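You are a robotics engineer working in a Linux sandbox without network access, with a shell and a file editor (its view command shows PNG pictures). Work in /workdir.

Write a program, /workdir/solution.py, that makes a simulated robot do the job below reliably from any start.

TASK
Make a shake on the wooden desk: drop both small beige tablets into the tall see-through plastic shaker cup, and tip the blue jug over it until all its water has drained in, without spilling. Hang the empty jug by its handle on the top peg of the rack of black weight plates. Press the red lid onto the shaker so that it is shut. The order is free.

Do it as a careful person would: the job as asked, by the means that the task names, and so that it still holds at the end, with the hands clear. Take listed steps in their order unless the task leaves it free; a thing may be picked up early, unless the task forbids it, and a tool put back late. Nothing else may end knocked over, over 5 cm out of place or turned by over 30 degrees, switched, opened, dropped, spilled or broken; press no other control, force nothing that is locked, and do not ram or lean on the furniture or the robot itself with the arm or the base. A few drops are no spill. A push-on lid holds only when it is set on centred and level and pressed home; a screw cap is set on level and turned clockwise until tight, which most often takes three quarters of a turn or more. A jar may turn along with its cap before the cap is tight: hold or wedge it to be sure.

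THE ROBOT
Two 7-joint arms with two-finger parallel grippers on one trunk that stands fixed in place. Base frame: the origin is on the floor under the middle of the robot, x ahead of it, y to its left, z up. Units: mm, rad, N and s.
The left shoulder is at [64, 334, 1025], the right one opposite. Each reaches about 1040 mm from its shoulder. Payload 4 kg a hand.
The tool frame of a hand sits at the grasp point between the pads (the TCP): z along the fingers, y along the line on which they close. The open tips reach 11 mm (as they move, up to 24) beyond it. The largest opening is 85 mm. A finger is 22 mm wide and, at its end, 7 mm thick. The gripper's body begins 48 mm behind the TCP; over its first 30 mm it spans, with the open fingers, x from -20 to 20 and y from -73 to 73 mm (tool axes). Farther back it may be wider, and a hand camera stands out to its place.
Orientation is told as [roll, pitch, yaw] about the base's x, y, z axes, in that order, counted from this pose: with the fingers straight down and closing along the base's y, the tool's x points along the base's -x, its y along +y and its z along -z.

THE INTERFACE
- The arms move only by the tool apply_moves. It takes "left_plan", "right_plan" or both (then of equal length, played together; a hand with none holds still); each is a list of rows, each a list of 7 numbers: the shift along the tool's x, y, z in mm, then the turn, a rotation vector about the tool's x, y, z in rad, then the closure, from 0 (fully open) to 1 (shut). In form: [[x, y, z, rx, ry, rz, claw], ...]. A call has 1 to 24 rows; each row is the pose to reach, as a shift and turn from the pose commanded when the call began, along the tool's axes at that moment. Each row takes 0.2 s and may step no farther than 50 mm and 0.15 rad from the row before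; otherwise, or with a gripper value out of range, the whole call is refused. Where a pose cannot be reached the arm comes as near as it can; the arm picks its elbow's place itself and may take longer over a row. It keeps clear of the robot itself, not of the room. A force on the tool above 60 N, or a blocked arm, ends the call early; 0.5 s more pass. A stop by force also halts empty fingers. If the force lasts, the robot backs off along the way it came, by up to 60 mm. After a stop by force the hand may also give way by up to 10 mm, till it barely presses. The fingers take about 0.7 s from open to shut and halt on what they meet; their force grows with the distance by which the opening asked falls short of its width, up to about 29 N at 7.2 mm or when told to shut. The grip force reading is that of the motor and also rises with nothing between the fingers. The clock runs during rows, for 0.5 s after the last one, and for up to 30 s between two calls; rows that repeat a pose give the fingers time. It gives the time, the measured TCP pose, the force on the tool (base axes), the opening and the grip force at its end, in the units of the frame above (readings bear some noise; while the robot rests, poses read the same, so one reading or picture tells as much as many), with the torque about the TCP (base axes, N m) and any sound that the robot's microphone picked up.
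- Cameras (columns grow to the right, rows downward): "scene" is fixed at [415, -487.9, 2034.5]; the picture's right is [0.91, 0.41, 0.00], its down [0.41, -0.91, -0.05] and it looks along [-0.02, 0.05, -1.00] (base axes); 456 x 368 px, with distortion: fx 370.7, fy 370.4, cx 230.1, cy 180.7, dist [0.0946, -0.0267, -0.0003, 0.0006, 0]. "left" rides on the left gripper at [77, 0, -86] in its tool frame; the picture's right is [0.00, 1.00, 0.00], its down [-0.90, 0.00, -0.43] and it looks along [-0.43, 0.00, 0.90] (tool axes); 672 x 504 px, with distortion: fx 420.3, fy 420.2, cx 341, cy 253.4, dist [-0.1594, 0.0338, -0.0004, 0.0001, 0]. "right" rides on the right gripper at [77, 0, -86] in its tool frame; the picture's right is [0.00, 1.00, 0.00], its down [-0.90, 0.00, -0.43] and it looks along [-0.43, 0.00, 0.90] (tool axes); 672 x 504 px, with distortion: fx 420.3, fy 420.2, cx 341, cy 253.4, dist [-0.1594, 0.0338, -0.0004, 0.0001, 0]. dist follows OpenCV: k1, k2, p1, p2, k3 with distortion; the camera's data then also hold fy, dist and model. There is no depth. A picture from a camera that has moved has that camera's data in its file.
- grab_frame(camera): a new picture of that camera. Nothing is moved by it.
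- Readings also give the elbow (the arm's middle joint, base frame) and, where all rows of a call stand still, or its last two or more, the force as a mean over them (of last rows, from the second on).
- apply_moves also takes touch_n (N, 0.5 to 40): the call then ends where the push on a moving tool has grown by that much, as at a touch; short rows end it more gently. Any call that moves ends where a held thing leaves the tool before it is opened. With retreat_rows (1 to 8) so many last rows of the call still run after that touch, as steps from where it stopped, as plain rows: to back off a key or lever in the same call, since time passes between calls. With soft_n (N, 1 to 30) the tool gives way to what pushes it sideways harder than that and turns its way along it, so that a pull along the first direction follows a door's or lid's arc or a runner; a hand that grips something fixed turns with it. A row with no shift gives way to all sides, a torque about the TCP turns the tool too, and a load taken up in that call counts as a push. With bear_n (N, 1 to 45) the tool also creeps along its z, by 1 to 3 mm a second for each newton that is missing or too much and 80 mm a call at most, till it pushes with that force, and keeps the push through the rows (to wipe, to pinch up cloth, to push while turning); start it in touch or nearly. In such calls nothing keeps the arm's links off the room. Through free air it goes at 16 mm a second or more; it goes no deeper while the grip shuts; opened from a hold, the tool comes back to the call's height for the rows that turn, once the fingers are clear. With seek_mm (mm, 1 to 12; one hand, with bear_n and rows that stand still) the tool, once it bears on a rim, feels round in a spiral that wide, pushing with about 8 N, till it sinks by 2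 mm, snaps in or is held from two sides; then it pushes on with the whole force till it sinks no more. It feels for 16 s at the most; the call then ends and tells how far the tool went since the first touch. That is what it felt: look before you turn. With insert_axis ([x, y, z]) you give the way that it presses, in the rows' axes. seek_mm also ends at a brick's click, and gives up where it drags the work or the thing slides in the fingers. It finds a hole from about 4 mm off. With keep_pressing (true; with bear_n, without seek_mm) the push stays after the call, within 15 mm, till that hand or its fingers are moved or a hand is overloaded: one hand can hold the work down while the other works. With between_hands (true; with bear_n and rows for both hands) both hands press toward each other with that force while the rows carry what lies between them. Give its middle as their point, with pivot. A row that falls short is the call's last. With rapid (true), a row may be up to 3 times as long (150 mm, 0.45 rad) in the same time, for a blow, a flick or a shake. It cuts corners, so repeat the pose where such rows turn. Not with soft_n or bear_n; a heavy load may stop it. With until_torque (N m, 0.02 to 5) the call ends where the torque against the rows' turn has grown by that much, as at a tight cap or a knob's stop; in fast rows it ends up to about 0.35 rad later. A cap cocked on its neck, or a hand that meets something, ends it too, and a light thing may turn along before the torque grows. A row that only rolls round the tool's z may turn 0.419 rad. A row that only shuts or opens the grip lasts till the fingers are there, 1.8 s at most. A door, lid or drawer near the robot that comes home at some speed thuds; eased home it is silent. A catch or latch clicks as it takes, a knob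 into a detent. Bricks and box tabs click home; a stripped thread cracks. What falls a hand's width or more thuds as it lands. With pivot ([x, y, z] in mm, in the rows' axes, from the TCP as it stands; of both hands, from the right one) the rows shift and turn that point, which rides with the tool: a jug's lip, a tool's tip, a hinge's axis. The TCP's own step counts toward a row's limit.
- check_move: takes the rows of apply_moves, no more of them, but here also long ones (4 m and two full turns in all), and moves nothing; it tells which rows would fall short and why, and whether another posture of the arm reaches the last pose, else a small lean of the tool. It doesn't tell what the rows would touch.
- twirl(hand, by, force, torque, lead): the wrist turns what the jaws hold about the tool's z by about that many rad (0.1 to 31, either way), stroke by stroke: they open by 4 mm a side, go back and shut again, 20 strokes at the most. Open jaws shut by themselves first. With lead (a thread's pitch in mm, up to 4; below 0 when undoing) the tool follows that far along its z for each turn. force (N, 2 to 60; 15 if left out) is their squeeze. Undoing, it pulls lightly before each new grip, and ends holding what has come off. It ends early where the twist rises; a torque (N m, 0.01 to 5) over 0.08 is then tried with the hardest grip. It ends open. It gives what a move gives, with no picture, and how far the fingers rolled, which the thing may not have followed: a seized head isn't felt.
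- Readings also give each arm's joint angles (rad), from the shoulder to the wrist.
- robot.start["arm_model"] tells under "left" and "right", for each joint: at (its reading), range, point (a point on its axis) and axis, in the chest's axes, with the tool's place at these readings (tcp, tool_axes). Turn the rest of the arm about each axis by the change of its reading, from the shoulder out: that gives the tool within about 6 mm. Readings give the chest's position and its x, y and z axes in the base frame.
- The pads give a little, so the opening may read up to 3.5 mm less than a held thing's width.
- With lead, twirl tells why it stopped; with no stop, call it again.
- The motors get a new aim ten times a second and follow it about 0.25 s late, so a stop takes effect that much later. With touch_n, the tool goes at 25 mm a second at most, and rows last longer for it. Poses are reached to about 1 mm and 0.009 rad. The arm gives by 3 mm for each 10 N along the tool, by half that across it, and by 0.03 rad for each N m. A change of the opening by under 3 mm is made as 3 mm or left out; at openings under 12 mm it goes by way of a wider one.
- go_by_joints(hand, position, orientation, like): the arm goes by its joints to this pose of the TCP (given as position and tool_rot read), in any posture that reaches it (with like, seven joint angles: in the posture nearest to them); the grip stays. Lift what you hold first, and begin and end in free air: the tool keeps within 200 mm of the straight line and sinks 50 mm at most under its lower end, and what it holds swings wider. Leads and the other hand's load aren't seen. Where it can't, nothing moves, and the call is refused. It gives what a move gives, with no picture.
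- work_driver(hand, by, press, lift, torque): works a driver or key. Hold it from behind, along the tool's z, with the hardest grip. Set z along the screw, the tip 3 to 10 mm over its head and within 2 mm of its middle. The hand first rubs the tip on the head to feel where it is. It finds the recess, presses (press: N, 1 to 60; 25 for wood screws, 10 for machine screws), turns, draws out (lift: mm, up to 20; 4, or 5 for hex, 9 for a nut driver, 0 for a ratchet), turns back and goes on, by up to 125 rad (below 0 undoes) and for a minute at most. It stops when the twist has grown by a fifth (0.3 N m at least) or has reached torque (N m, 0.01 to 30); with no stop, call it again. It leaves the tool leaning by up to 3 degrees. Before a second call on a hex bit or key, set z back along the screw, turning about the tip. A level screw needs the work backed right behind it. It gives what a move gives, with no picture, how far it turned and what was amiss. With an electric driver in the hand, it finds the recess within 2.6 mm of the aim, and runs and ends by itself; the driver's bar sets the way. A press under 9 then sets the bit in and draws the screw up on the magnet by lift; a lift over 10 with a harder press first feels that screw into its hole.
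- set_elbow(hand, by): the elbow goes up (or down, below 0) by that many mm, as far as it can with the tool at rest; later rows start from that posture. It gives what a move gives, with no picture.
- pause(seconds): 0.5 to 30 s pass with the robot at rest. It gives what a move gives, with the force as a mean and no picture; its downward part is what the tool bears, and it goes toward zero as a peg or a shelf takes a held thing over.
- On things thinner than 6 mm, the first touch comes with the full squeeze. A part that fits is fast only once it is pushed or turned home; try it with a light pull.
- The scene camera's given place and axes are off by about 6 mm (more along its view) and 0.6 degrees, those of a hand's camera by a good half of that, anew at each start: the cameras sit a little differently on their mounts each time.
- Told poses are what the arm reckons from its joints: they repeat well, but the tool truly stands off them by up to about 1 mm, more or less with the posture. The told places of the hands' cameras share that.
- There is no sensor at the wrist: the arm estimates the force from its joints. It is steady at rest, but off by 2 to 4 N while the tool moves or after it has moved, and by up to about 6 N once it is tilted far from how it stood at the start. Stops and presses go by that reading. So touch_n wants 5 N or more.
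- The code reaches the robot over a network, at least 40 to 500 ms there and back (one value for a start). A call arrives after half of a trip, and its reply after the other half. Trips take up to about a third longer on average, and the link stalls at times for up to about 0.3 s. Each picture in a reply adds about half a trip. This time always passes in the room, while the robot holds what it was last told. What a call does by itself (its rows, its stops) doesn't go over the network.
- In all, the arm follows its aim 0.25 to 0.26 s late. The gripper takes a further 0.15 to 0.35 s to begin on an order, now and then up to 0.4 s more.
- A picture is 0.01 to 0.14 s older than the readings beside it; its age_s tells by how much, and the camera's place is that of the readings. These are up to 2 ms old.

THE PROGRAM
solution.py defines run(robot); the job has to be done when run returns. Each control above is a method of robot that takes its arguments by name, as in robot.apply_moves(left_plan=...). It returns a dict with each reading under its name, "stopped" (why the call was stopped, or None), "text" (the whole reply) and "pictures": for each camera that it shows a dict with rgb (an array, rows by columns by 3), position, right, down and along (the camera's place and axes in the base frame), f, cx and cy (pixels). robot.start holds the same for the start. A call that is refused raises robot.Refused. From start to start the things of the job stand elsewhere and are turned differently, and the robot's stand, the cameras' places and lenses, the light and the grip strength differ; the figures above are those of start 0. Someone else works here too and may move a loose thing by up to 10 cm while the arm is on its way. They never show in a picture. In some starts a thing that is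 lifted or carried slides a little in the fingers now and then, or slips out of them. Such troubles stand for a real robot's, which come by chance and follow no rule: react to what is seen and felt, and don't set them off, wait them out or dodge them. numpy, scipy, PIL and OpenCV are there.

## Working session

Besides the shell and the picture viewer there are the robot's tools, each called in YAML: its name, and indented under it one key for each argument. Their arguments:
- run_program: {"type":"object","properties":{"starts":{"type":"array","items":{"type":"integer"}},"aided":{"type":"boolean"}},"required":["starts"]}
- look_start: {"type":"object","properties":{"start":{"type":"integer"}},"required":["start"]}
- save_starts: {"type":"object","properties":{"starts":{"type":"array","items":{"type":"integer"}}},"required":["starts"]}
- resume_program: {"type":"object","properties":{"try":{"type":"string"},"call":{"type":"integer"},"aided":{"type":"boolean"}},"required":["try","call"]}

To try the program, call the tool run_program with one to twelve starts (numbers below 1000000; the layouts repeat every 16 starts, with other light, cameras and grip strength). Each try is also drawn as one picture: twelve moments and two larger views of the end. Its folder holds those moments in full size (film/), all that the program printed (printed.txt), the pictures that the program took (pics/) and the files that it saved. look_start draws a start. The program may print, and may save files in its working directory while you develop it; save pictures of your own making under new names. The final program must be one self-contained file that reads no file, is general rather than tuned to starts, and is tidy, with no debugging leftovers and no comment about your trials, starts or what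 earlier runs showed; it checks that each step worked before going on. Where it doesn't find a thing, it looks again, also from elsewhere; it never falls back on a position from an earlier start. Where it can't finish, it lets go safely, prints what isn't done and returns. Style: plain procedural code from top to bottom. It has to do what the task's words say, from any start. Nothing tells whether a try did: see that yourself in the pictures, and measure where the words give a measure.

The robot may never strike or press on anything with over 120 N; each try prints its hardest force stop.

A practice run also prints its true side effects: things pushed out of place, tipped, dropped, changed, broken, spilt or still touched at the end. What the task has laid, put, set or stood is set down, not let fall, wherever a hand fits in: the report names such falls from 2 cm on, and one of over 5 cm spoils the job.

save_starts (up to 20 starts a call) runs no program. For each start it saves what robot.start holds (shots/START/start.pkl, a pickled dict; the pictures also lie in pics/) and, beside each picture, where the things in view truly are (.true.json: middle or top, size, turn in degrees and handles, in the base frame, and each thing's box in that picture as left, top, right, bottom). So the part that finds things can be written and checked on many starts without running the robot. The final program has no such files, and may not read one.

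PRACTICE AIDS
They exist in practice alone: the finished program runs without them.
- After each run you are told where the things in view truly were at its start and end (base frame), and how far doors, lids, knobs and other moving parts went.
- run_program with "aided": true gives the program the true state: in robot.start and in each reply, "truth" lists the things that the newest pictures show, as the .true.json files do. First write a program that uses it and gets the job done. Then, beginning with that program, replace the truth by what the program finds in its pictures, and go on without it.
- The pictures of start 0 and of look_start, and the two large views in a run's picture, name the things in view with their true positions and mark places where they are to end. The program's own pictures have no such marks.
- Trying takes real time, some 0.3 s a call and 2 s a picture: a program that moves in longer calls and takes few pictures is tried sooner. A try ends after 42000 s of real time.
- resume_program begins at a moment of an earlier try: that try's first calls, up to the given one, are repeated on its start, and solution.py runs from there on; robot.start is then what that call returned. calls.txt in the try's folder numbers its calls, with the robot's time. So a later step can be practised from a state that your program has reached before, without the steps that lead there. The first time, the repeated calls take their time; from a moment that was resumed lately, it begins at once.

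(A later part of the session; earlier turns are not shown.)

```bash
cd /workdir; ls runs | tail -20; cat runs/025_start92/log.txt | tail -80
```

```text
022_start57
023_start66
023_start69
023_start70
023_start71
023_start74
023_start75
023_start76
023_start77
023_start78
023_start79
024_start69
025_start84
025_start85
025_start86
025_start87
025_start91
025_start92
025_start93
025_start94
  -- set_down ['right'] t=179
#90 180.8 apply r rows4  desk[-360.8  -54.6  121.6] op62.0/18.8 F[-2.1 -0.7 -4.6] slack0.84  
#91 look right 0.82 [ 1.7  0.4 -0.4] 
    grip change [-0. -0.  0.] [ 0.2  0.1 -0. ] tilt 0.3 [0.85] water 1
#92 182.5 apply r rows5  desk[-360.5  -54.6  106.6] op62.0/18.3 F[-2.4 -0.8 -3.7] slack0.86  
#93 look right 0.82 [ 1.7  0.4 -0.4] 
    grip change [-0.  0. -0.] [ 0.1 -0.1 -0. ] tilt 0.3 [0.86] water 1
#94 184.7 apply r rows7 touch desk[-360.6  -54.8   92.3] op62.0/18.4 F[-2.4 -0.5 -4.8] slack0.87  
#95 187.7 apply r rows15 touch desk[-360.5  -54.3   86.9] op62.0/18.3 F[-1.9  0.6 -2.5] slack0.89 stopped in row 12 (right hand): the force on the tool changed by as much as was asked; the commanded pose now  
#96 189.1 apply r rows2  desk[-361.5  -54.2   86.8] op85.2/0.0 F[-1.8 -0.9 -1.6] slack0.89  
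#97 192.0 apply r rows12  desk[-403.9  -47.   160.2] op85.2/0.0 F[-2.4 -0.4 -1.6] slack1.02  
#98 look right 0.82 [ 1.7  0.4 -0.4] 
    seen: jug [-359.   -54.5]  moved1.1   scores [0.46, 0.91, 0.0]
  -- withdraw ['right'] t=192
#99 196.7 apply r rows16  desk[-448.6  -38.1  337.9] op85.2/0.0 F[-1.5  0.6 -1.6] slack0.80  
===== pour [] t=197
  -- take ['jug'] t=197
  begin right 330/30 cost 1.5
#101 look right 0.82 [ 1.7  0.4 -0.4] 
    seen: jug [-359.   -54.4]  moved0.1   scores [0.43, 0.88, 0.0]
#102 201.6 apply r rows4  desk[-401.1  -47.1  146.1] op85.2/0.1 F[-1.8 -0.9 -0.8] slack1.01  
#103 204.5 apply r rows10 touch desk[-375.9  -51.5  102.4] op85.2/0.0 F[-2.9  0.3 -0.5] slack0.93  
#104 look right 0.82 [ 1.7  0.4 -0.4] 
      fit jug 0.84 [ 0.1 -0.1 -0.2] [ 0.   0.  -0.1]
#105 207.1 apply r rows8 touch desk[-359.1  -54.    72.2] op85.2/0.0 F[-3.1 -0.5 -1.3] slack0.87  
#106 look right 0.82 [ 1.7  0.4 -0.4] 
      fit jug 0.75 [ 0.1  0.1 -0.3] [ 0.   0.  -0.2]
#107 209.4 apply r rows2  desk[-359.2  -54.1   73. ] op67.2/20.8 F[-2.6  0.1 -1.3] slack0.87  
#108 211.4 apply r rows7  desk[-359.1  -54.1   93.1] op67.2/20.8 F[-2.6  0.6 -4.2] slack0.85  
#109 look right 0.82 [ 1.7  0.4 -0.4] 
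    grip change [ 0.  -0.   0.9] [0.2 0.  0. ] tilt 0.3 [0.78] water 1
#110 215.6 apply r rows17  desk[-413.3  -75.8  235.1] op65.2/17.0 F[-0.6  0.1 -4.2] slack0.71  
#111 219.5 apply r rows17  desk[-597.9 -151.1  235.1] op65.2/17.1 F[-0.7 -0.8 -4. ] slack0.57  
#112 look right 0.82 [ 1.7  0.4 -0.4] 
    seen: cup [-538.8  -48.6]  moved0.1   scores [1.49, 0.0]
  -- tip ['right'] t=220
#113 look right 0.82 [ 1.7  0.4 -0.4] 
    grip change [-0.4  0.1 -0.2] [-0.1  0.4  0. ] tilt 0.6 [0.62] water 1
    seen: cup [-538.9  -48.5]  moved0.0   scores [1.5, 0.0]
#114 223.0 apply r rows10  desk[-575.7 -113.6  228.4] op65.2/16.9 F[-0.9  0.3 -3.9] slack0.76  
#115 look right 0.82 [ 1.7  0.4 -0.4] 
    grip change [-0.6  0.1  1.6] [-0.  -0.2 -0.6] tilt 12.4 [0.66] water 1
    seen: cup [-539.9  -49.3]  moved1.3   scores [1.52, 0.0]
#116 226.0 apply r rows10  desk[-570.  -101.5  218.4] op65.2/17.2 F[-1.4  0.7 -4.3] slack0.87  
#117 look right 0.82 [ 1.7  0.4 -0.4] 
    grip change [-0.4  0.1  0.7] [-0.1 -0.4 -0.7] tilt 25.3 [0.64] water 1
    seen: cup [-539.8  -48.8]  moved0.5 | lid [-559.5 -217.9]  moved2.9   scores [1.5, 0.82]
#118 229.0 apply r rows10  desk[-567.7  -97.6  215.5] op65.2/17.1 F[-1.6 -0.3 -5.4] slack0.92  
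#119 look right 0.82 [ 1.7  0.4 -0.4] 
    grip change [-0.1 -0.   0.3] [-0.   0.   0.1] tilt 37.9 [0.73] water 1
#120 231.6 apply r rows9  desk[-567.2  -96.7  208.1] op65.2/17.4 F[-2.   0.4 -4.5] slack0.95  
#121 look right 0.82 [ 1.7  0.4 -0.4] 
    grip change [-0.9 -0.   2. ] [ 0.4 -0.   0.2] tilt 48.5 [0.76] water 1
#122 234.8 apply r rows9  desk[-564.8  -92.   202.3] op64.5/19.3 F[-2.5  1.5 -4.9] slack0.94  
#123 look right 0.82 [ 1.7  0.4 -0.4] 
    grip change [-4.5  0.4 -0.7] [ 1.5 18.4 -0.2] tilt 44.1 [0.16, 0.65, 0.83] water 0
#124 239.0 apply r rows16  desk[-588.  -135.8  250. ] op64.5/19.6 F[-1.1  0.5 -3.9] slack0.42  
pour: the jug has slid in the fingers
===== recover [] t=239
the arms find no way to set the jug down
  -- withdraw ['right'] t=239
#125 240.4 apply r rows4  desk[-588.  -135.6  250.5] op64.5/19.3 F[-1.2  0.5 -3.8] slack0.42  
the arms find no way to set the jug down
  -- withdraw ['right'] t=240
#126 242.4 apply r rows7  desk[-595.7 -139.   294.7] op64.5/19.9 F[-2.3 -0.1 -5. ] slack0.23  
the arms find no way to set the jug down
  -- withdraw ['right'] t=242
#127 243.8 apply r rows4  desk[-596.  -139.   294.8] op64.5/19.3 F[-2.3 -0.1 -4.8] slack0.23  
the arms find no way to set the jug down
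  -- withdraw ['right'] t=244
#128 245.2 apply r rows4  desk[-595.9 -139.1  294.7] op64.5/19.9 F[-2.4 -0.2 -4.7] slack0.23  
the arms find no way to set the jug down
  -- withdraw ['right'] t=245
#129 246.6 apply r rows4  desk[-595.9 -139.1  294.7] op64.5/19.1 F[-2.3 -0.2 -4.9] slack0.23  
  -- withdraw ['right'] t=247
#130 247.9 apply r rows4  desk[-595.9 -139.1  294.7] op64.5/19.8 F[-2.3 -0.2 -4.8] slack0.23  
not done: pouring the water in
not done: hanging the jug up
not done: pressing the lid on
END ['tablet 1', 'tablet 2'] t=248 calls 130 pics 40 cpu 22
```

```bash
cd /workdir; cat dev/src/i_steps.py
```

```text
# ---------------------------------------------------------------- taking up and setting down

def holds(hand, name):
    return abs(opening_now(hand) - WIDTHS[kind_of(name)][0]) < 8 and STATE["reading"][hand + "_grip_force"] > 0.7


def close_on(robot, name, plan):
    """From the last look to the grip. Where that fails, the hand comes back open."""
    hand, grip, (_, opening, squeeze) = plan["hand"], plan["grip"], WIDTHS[kind_of(name)]
    start, target = WORLD[name] @ grip @ inverse(plan["way"][1]) @ plan["way"][:2]
    STATE["closure"][hand] = 1 - opening / 85
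    move(robot, hand, [start], 10)
    for back in (35, 0):
        if not (glide(robot, hand, [target @ shift(0, 0, -back)], 8, touch_n=8) and in_place(look(robot, hand), name)):
            break
    else:
        fingers(robot, hand, squeeze)
        if holds(hand, name):
            STATE["held"][hand], STATE["planned grip"] = (name, grip), grip
            STATE["standing"].remove(name)
            return True
        fingers(robot, hand, opening)
    move(robot, hand, [start], 10)
    return False


def take(robot, name, plans_for):
    """Go to a thing, look at it from close by and grip it. Where it is not as it was, plan anew."""
    for _ in range(5):
        search(robot, [name, "cup"])
        plans, planned = plans_for(), WORLD[name]
        if not plans:
            STATE["missed"].add(name)
        plan = first_of(plans, f"take the {name}")
        hand = plan["hand"]
        begin(robot, plan)
        seen = name in refresh(look(robot, hand))
        if seen and apart(planned, WORLD[name]) < 12 and abs(wrap(heading(planned) - heading(WORLD[name]))) < 0.15:
            if close_on(robot, name, plan):
                return plan
            seen = name in refresh(look(robot, hand))
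        withdraw(robot, hand)
        if not seen:
            del WORLD[name]
        STATE["doubt"] += 0.7
    raise Trouble(f"the {name} could not be gripped")


def let_go(robot, hand):
    name, grip = STATE["held"].pop(hand)
    WORLD[name] = tool_now(hand) @ inverse(grip)
    fingers(robot, hand, WIDTHS[kind_of(name)][1])


def set_down(robot, hand, place):
    """Lower the load from just over a place until the desk bears it, and leave it there."""
    name, grip = STATE["held"][hand]
    for height in (35, 20):
        move(robot, hand, [raised(place, height) @ grip], 10, 0.05)
        if name not in TABLETS:
            grip = firm_grip(look(robot, hand))
    if glide(robot, hand, [raised(place, 6) @ grip], 4, touch_n=7):
        glide(robot, hand, [raised(place, -8) @ grip], 1.2, touch_n=6)
    if spot(tool_now(hand) @ inverse(grip))[2] > DESK_HEIGHT + 9:
        move(robot, hand, [raised(place, 35) @ grip], 10, 0.05)
        raise Trouble(f"something lies where the {name} was to stand")
    let_go(robot, hand)
    STATE["standing"].add(name)
    WORLD[name] = place
    move(robot, hand, [STATE["aim"][hand] @ BACK_OFF], 10)
    refresh(look(robot, hand))


def put_down(robot, hand, places, costs):
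    name, grip = STATE["held"][hand]
    STATE["planned grip"] = grip
    plan = bring(robot, hand, *standing_way(name, grip, places), costs, f"set the {name} down")
    set_down(robot, hand, places[plan["index"]])


def carry_jug(robot, plan, count):
    """Lift the jug that was just gripped, see how it hangs, and follow so many keys of the plan."""
    hand, keys = plan["hand"], plan["way"][2:] @ inverse(plan["grip"])
    move(robot, hand, [raised(STATE["aim"][hand], 20)], 6)
    move(robot, hand, keys[:count] @ firm_grip(look(robot, hand)), *GENTLY)
    return keys


def take_jug(robot, plans_for, stand_plans):
    """Take up the jug for its next step. Where it stands badly for that, it is first stood otherwise."""
    for _ in range(4):
        search(robot, ["jug", "cup"])
        if plans_for():
            break
        stands = free_places("jug")
        costs = rated_stands(stands, stand_plans)
        plan = take(robot, "jug", lambda: shift_plans(stands, costs))
        set_down(robot, plan["hand"], carry_jug(robot, plan, 4)[4])
    return take(robot, "jug", plans_for)


def sight_cup(robot, hand):
    """See the shaker past the load, if need be from farther back. Tells how far it was moved."""
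    planned = WORLD["cup"]
    for _ in range(3):
        if "cup" in refresh(look(robot, hand)):
            return apart(planned, WORLD["cup"])
        withdraw(robot, hand, rise=0)
    STATE["missed"].add("cup")
    raise Trouble("the shaker is not where it was")


def over_cup(robot, hand, way_for, aim):
    """Bring the load over the shaker, as that stands now. Returns the rest of the way."""
    for _ in range(4):
        planned = WORLD["cup"]
        plan = bring(robot, hand, *way_for(), aim)
        if sight_cup(robot, hand) < 12:
            return dict(plan, way=shift(*(spot(WORLD["cup"]) - spot(planned))) @ plan["way"])
        STATE["doubt"] += 0.7
    raise Trouble("the shaker does not stay in place")


# ---------------------------------------------------------------- the steps of the job

def drop_tablet(robot, name):
    def mind_tablet():
        if not holds(hand, name):
            raise Trouble("it slipped out of the fingers")

    plan = take(robot, name, lambda: tablet_plans(name))
    hand = plan["hand"]
    move(robot, hand, [STATE["aim"][hand] @ inverse(plan["way"][1]) @ plan["way"][0]], 15)
    mind_tablet()
    back, above, over = over_cup(robot, hand, lambda: drop_way(plan["grip"]), "the shaker")["way"]
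    mind_tablet()
    move(robot, hand, [above], 15)
    move(robot, hand, [over], 8, touch_n=8)
    mind_tablet()
    let_go(robot, hand)
    del WORLD[name]
    move(robot, hand, [above, back], 15)
    STATE["standing"].add(name)
    if name in refresh(look(robot, hand)) and apart(WORLD[name], WORLD["cup"]) < 110:
        raise Trouble("it lies beside the shaker")
    STATE["standing"].remove(name)
    WORLD.pop(name, None)
    return True


def tilt_of(hand):
    return np.arccos(min((tool_now(hand) @ inverse(STATE["held"][hand][1]))[2, 2], 1)) / DEG


def tip(robot, hand, bearing):
    """Tip the jug stage by stage, each time minding how it now sits in the fingers, and right it again.
    Returns the tilt at which it was left to drain."""
    less = np.array([0, 4, 8, 12])
    try:
        for stage in POUR_STAGES[1:, 0]:
            view, planned = look(robot, hand), WORLD["cup"]
            grip = firm_grip(view)
            if stage < 40 and "cup" in refresh(view) and apart(planned, WORLD["cup"]) > 10:
                raise Trouble("the shaker was moved")
            goals = pouring(bearing, stage - less) @ grip
            for plan in best_ways([goals], [laden("jug", "cup")], grip, 3.0 * less, [hand], True):
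                move(robot, hand, plan["way"], 10, 0.035)
        robot.pause(seconds=2.5)
        measure_grip(look(robot, hand))
        return tilt_of(hand)
    finally:
        if holds(hand, "jug"):
            tilts = [tilt for tilt in POUR_STAGES[::-1, 0] if tilt < tilt_of(hand) - 3] or [0]
            glide(robot, hand, raised(pouring(bearing, np.array(tilts)), 10) @ STATE["held"][hand][1], *GENTLY)


def pour(robot):
    plan = take_jug(robot, lambda: pour_plans(WORLD["jug"][None], WIDEST_SWING),
                    lambda stands: pour_plans(stands, 0.5, 60))
    hand = plan["hand"]
    bearing = heading(carry_jug(robot, plan, 3)[2])
    for _ in range(3):
        if sight_cup(robot, hand) < 12:
            break
        grip, swing = STATE["held"][hand][1], np.arange(-180, 181, 15) * DEG
        jug = STATE["aim"][hand] @ inverse(grip)
        way = first_of(best_ways(*pour_way(jug, grip, swing), grip, 0.0, [hand], True), "the shaker")["way"]
        move(robot, hand, way[:3], *GENTLY)
        bearing = heading(way[2] @ inverse(grip))
    else:
        raise Trouble("the shaker does not stay in place")
    if tip(robot, hand, bearing) < DRAINING_TILT:
        raise Trouble("the jug could not be tipped far enough")
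    view = look(robot, hand)
    grip = measure_grip(view)
    if water_seen(view):
        raise Trouble("there is still water in the jug")
    STATE["done"].add("pour")
    stands = free_places("jug")
    reached = best_ways(*standing_way("jug", grip, stands), grip, 0.0, [hand], wanted=len(stands))
    stands = stands[[plan["index"] for plan in reached]]
    put_down(robot, hand, stands, rated_stands(stands, lambda stands: hang_plans(stands, 100)))
    return True


def thread(robot, hand):
    """Slide the handle over the peg and lower it till the peg bears it. Where the jug has slid in the
    fingers, or meets something on the way or nothing below, it is drawn back again."""
    choices, costs = hang_choices()
    grip = STATE["planned grip"] = STATE["held"][hand][1]
    *attitude, depth = choices[bring(robot, hand, *hang_way(grip, choices), costs, "the peg")["index"]]
    for distance in (-25, -15):
        view = look(robot, hand)
        if has_slid(measure_grip(view)):
            break
        grip = STATE["held"][hand][1]
        rack, share = fit(view, "peg", WORLD["rack"], (3, 1.5, 1.5, 0, 0, 0), covers=past_load(view)["covers"])
        if share > 0.45:
            WORLD["rack"] = rack
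        move(robot, hand, [hanging(*attitude, distance) @ grip], 8, 0.05)
    else:
        hung = hanging(*attitude, depth) @ grip
        if glide(robot, hand, [hung], 4, touch_n=7):
            if not glide(robot, hand, [raised(hung, -16)], 0.8, touch_n=5) and holds(hand, "jug"):
                return True
            glide(robot, hand, [hung], 4)
    glide(robot, hand, [hanging(*attitude, -45) @ grip], 6)
    return False


def hang(robot):
    plan = take_jug(robot, lambda: hang_plans(WORLD["jug"][None]), lambda stands: hang_plans(stands, 100))
    hand = plan["hand"]
    carry_jug(robot, plan, 1)
    if not any(thread(robot, hand) for _ in range(4)):
        raise Trouble("the handle did not go onto the peg")
    let_go(robot, hand)
    move(robot, hand, [STATE["aim"][hand] @ BACK_OFF], 8)
    jug, share = fit(look(robot, hand), "jug", WORLD["jug"], (4, 4, 4, 4, 10, 4), (30, 15, 6, 3))
    along, *across = carried(inverse(WORLD["rack"]) @ jug, [JUG_HOLE])[0]
    return share > 0.3 and along > 0 and np.hypot(*across) < 20


def press_lid(robot, hand):
    """Set the lid on centred and level, press it and ease off. Where it has not snapped home, it is lifted off."""
    grip, angles = measure_grip(look(robot, hand)), np.arange(0, 360, 15) * DEG
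    plan = over_cup(robot, hand, lambda: (*closing_way(grip, angles), 0.0), "the shaker")
    seat = raised(WORLD["cup"], CUP_HEIGHT) @ turn("z", angles[plan["index"]])
    for height in (30, 10):
        grip = measure_grip(look(robot, hand))
        move(robot, hand, [raised(seat, height) @ grip], 8, 0.04)
    STATE["heard"] = ""
    if not glide(robot, hand, [raised(seat, -8) @ grip], 1.0, touch_n=6):
        down = -STATE["aim"][hand][2, :3]
        for force, rows in ((45, 12), (2, 10)):
            send(robot, hand, np.array([STATE["aim"][hand]] * rows), bear_n=force, insert_axis=down.tolist())
    if "snap" in STATE["heard"]:
        return True
    glide(robot, hand, [raised(seat, 60) @ grip], 6)
    STATE["doubt"] += 2
    return False


def close_shaker(robot):
    hand = take(robot, "lid", lid_plans)["hand"]
    move(robot, hand, [raised(STATE["aim"][hand], 80)], 15)
    if not any(press_lid(robot, hand) for _ in range(3)):
        raise Trouble("the lid did not snap home")
    let_go(robot, hand)
    glide(robot, hand, [raised(STATE["aim"][hand], 70)], 10)
    return fit(look(robot, hand), "lid", raised(WORLD["cup"], CUP_HEIGHT), (4, 4, 2, 0, 0, 0), (20, 8, 3))[1] > 0.3


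def recover(robot):
    """After a mishap: note what was lost, set down what is still held, and draw the hands back."""
    for hand in HANDS:
        for _ in range(5):
            name, grip = STATE["held"].get(hand, (None, None))
            if name and not holds(hand, name):
                let_go(robot, hand)
                STATE["standing"].add(name)
                STATE["missed"].add(name)
            elif name:
                load = STATE["aim"][hand] @ inverse(grip)
                places = np.array([on_desk(WORLD[name]), *free_places(name)])
                costs = apart(places, load) / 100 + np.abs(wrap(heading(places) - heading(load)))
                try:
                    put_down(robot, hand, places, costs)
                except Trouble as trouble:
                    print(trouble)
                    STATE["doubt"] += 2
                    withdraw(robot, hand)
        if not resting(hand):
            withdraw(robot, hand)
    while STATE["missed"]:
        WORLD.pop(STATE["missed"].pop(), None)


def find_rack_closely(robot, views):
    """A close view that shows the plates on the top peg."""
    for distance in (260, 330, 290, 400):
        guess = WORLD["rack"] = find_rack(views)
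        target = carried(guess, [(70, 0, 0)])[0]
        views = views + [look_at(robot, target, distance, 50, views[3:], heading(guess) + np.pi)]
        WORLD["rack"], share = fit(views[-1], "plates", guess, (15, 15, 0, 0, 0, 0), (35, 15, 6, 3), placed(guess, PEG))
        if share > 0.4:
            return views[-1]
    raise Trouble("cannot find the rack")


def survey(robot):
    """Find the desk, the rack and the things of the job."""
    pictures = robot.start["pictures"]
    views = [view_of(pictures["scene"])] + [taken(hand, pictures[hand]) for hand in HANDS]
    WORLD["desk"] = find_desk(views)
    rack_view, near = find_rack_closely(robot, views), [look_at_desk(robot, -200, -100)]
    for x in (-480, -100, -350):
        near = [corrected(view) for view in near + [look_at_desk(robot, x, -100, near[1:])]]
        before, WORLD["desk"] = WORLD["desk"], find_desk(near)
        if apart(before, WORLD["desk"]) < 60:
            break
    else:
        raise Trouble("cannot find the desk's corner")
    guess = shift(*spot(WORLD["rack"])) @ turn("z", heading(WORLD["desk"]))
    WORLD["rack"] = fit(corrected(rack_view), "plates", guess, (6, 6, 0, 0, 0, 0), covers=placed(guess, PEG))[0]
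    for view in near:
        refresh(view)
    try:
        search(robot, STATE["standing"], near)
    except Trouble as trouble:
        print(trouble)


def prepare(robot):
    learn_arms(robot.start)
    WORLD.clear()
    STATE.clear()
    STATE.update(reading=robot.start, heard="", held={}, done=set(), missed=set(), doubt=0.0,
                 standing={"cup", "jug", "lid", *TABLETS}, chance=np.random.default_rng(0))
    STATE["aim"] = {hand: tool_now(hand) for hand in HANDS}
    STATE["mount"] = {hand: inverse(tool_now(hand)) @ view_of(robot.start["pictures"][hand])["pose"] for hand in HANDS}
    STATE["closure"] = {hand: 0.0 for hand in HANDS}
    STATE["offset"] = {hand: (0.35, np.eye(4)) for hand in HANDS}
    STATE["brightest"] = {hand: 0.0 for hand in HANDS}


def attempt(robot, name, step, *arguments):
    """Carry out a step that is still to do. After a mishap it is tried again, a few times."""
    for tries in range(8):
        if name in STATE["done"] or STATE["held"]:
            return
        STATE["doubt"] = np.clip(tries - 1, 0, 4)
        try:
            if step(robot, *arguments):
                STATE["done"].add(name)
            return
        except Trouble as trouble:
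            print(f"{name}: {trouble}")
            recover(robot)


def make_shake(robot):
    """A tablet that the jug keeps the hand from is left till the jug is gone."""
    survey(robot)
    for name in TABLETS:
        if name in WORLD and "cup" in WORLD and tablet_plans(name):
            attempt(robot, name, drop_tablet, name)
    attempt(robot, "pour", pour)
    if "pour" in STATE["done"]:
        attempt(robot, "hang", hang)
    for name in TABLETS:
        attempt(robot, name, drop_tablet, name)
    if STATE["done"] >= {"pour", *TABLETS}:
        attempt(robot, "lid", close_shaker)
    for hand in HANDS:
        if hand not in STATE["held"]:
            rest(robot, hand)


def run(robot):
    prepare(robot)
    try:
        make_shake(robot)
    except (Trouble, robot.Refused) as trouble:
        print(trouble)
        recover(robot)
    for name, words in JOB.items():
        if name not in STATE["done"]:
            print(f"not done: {words}")
```

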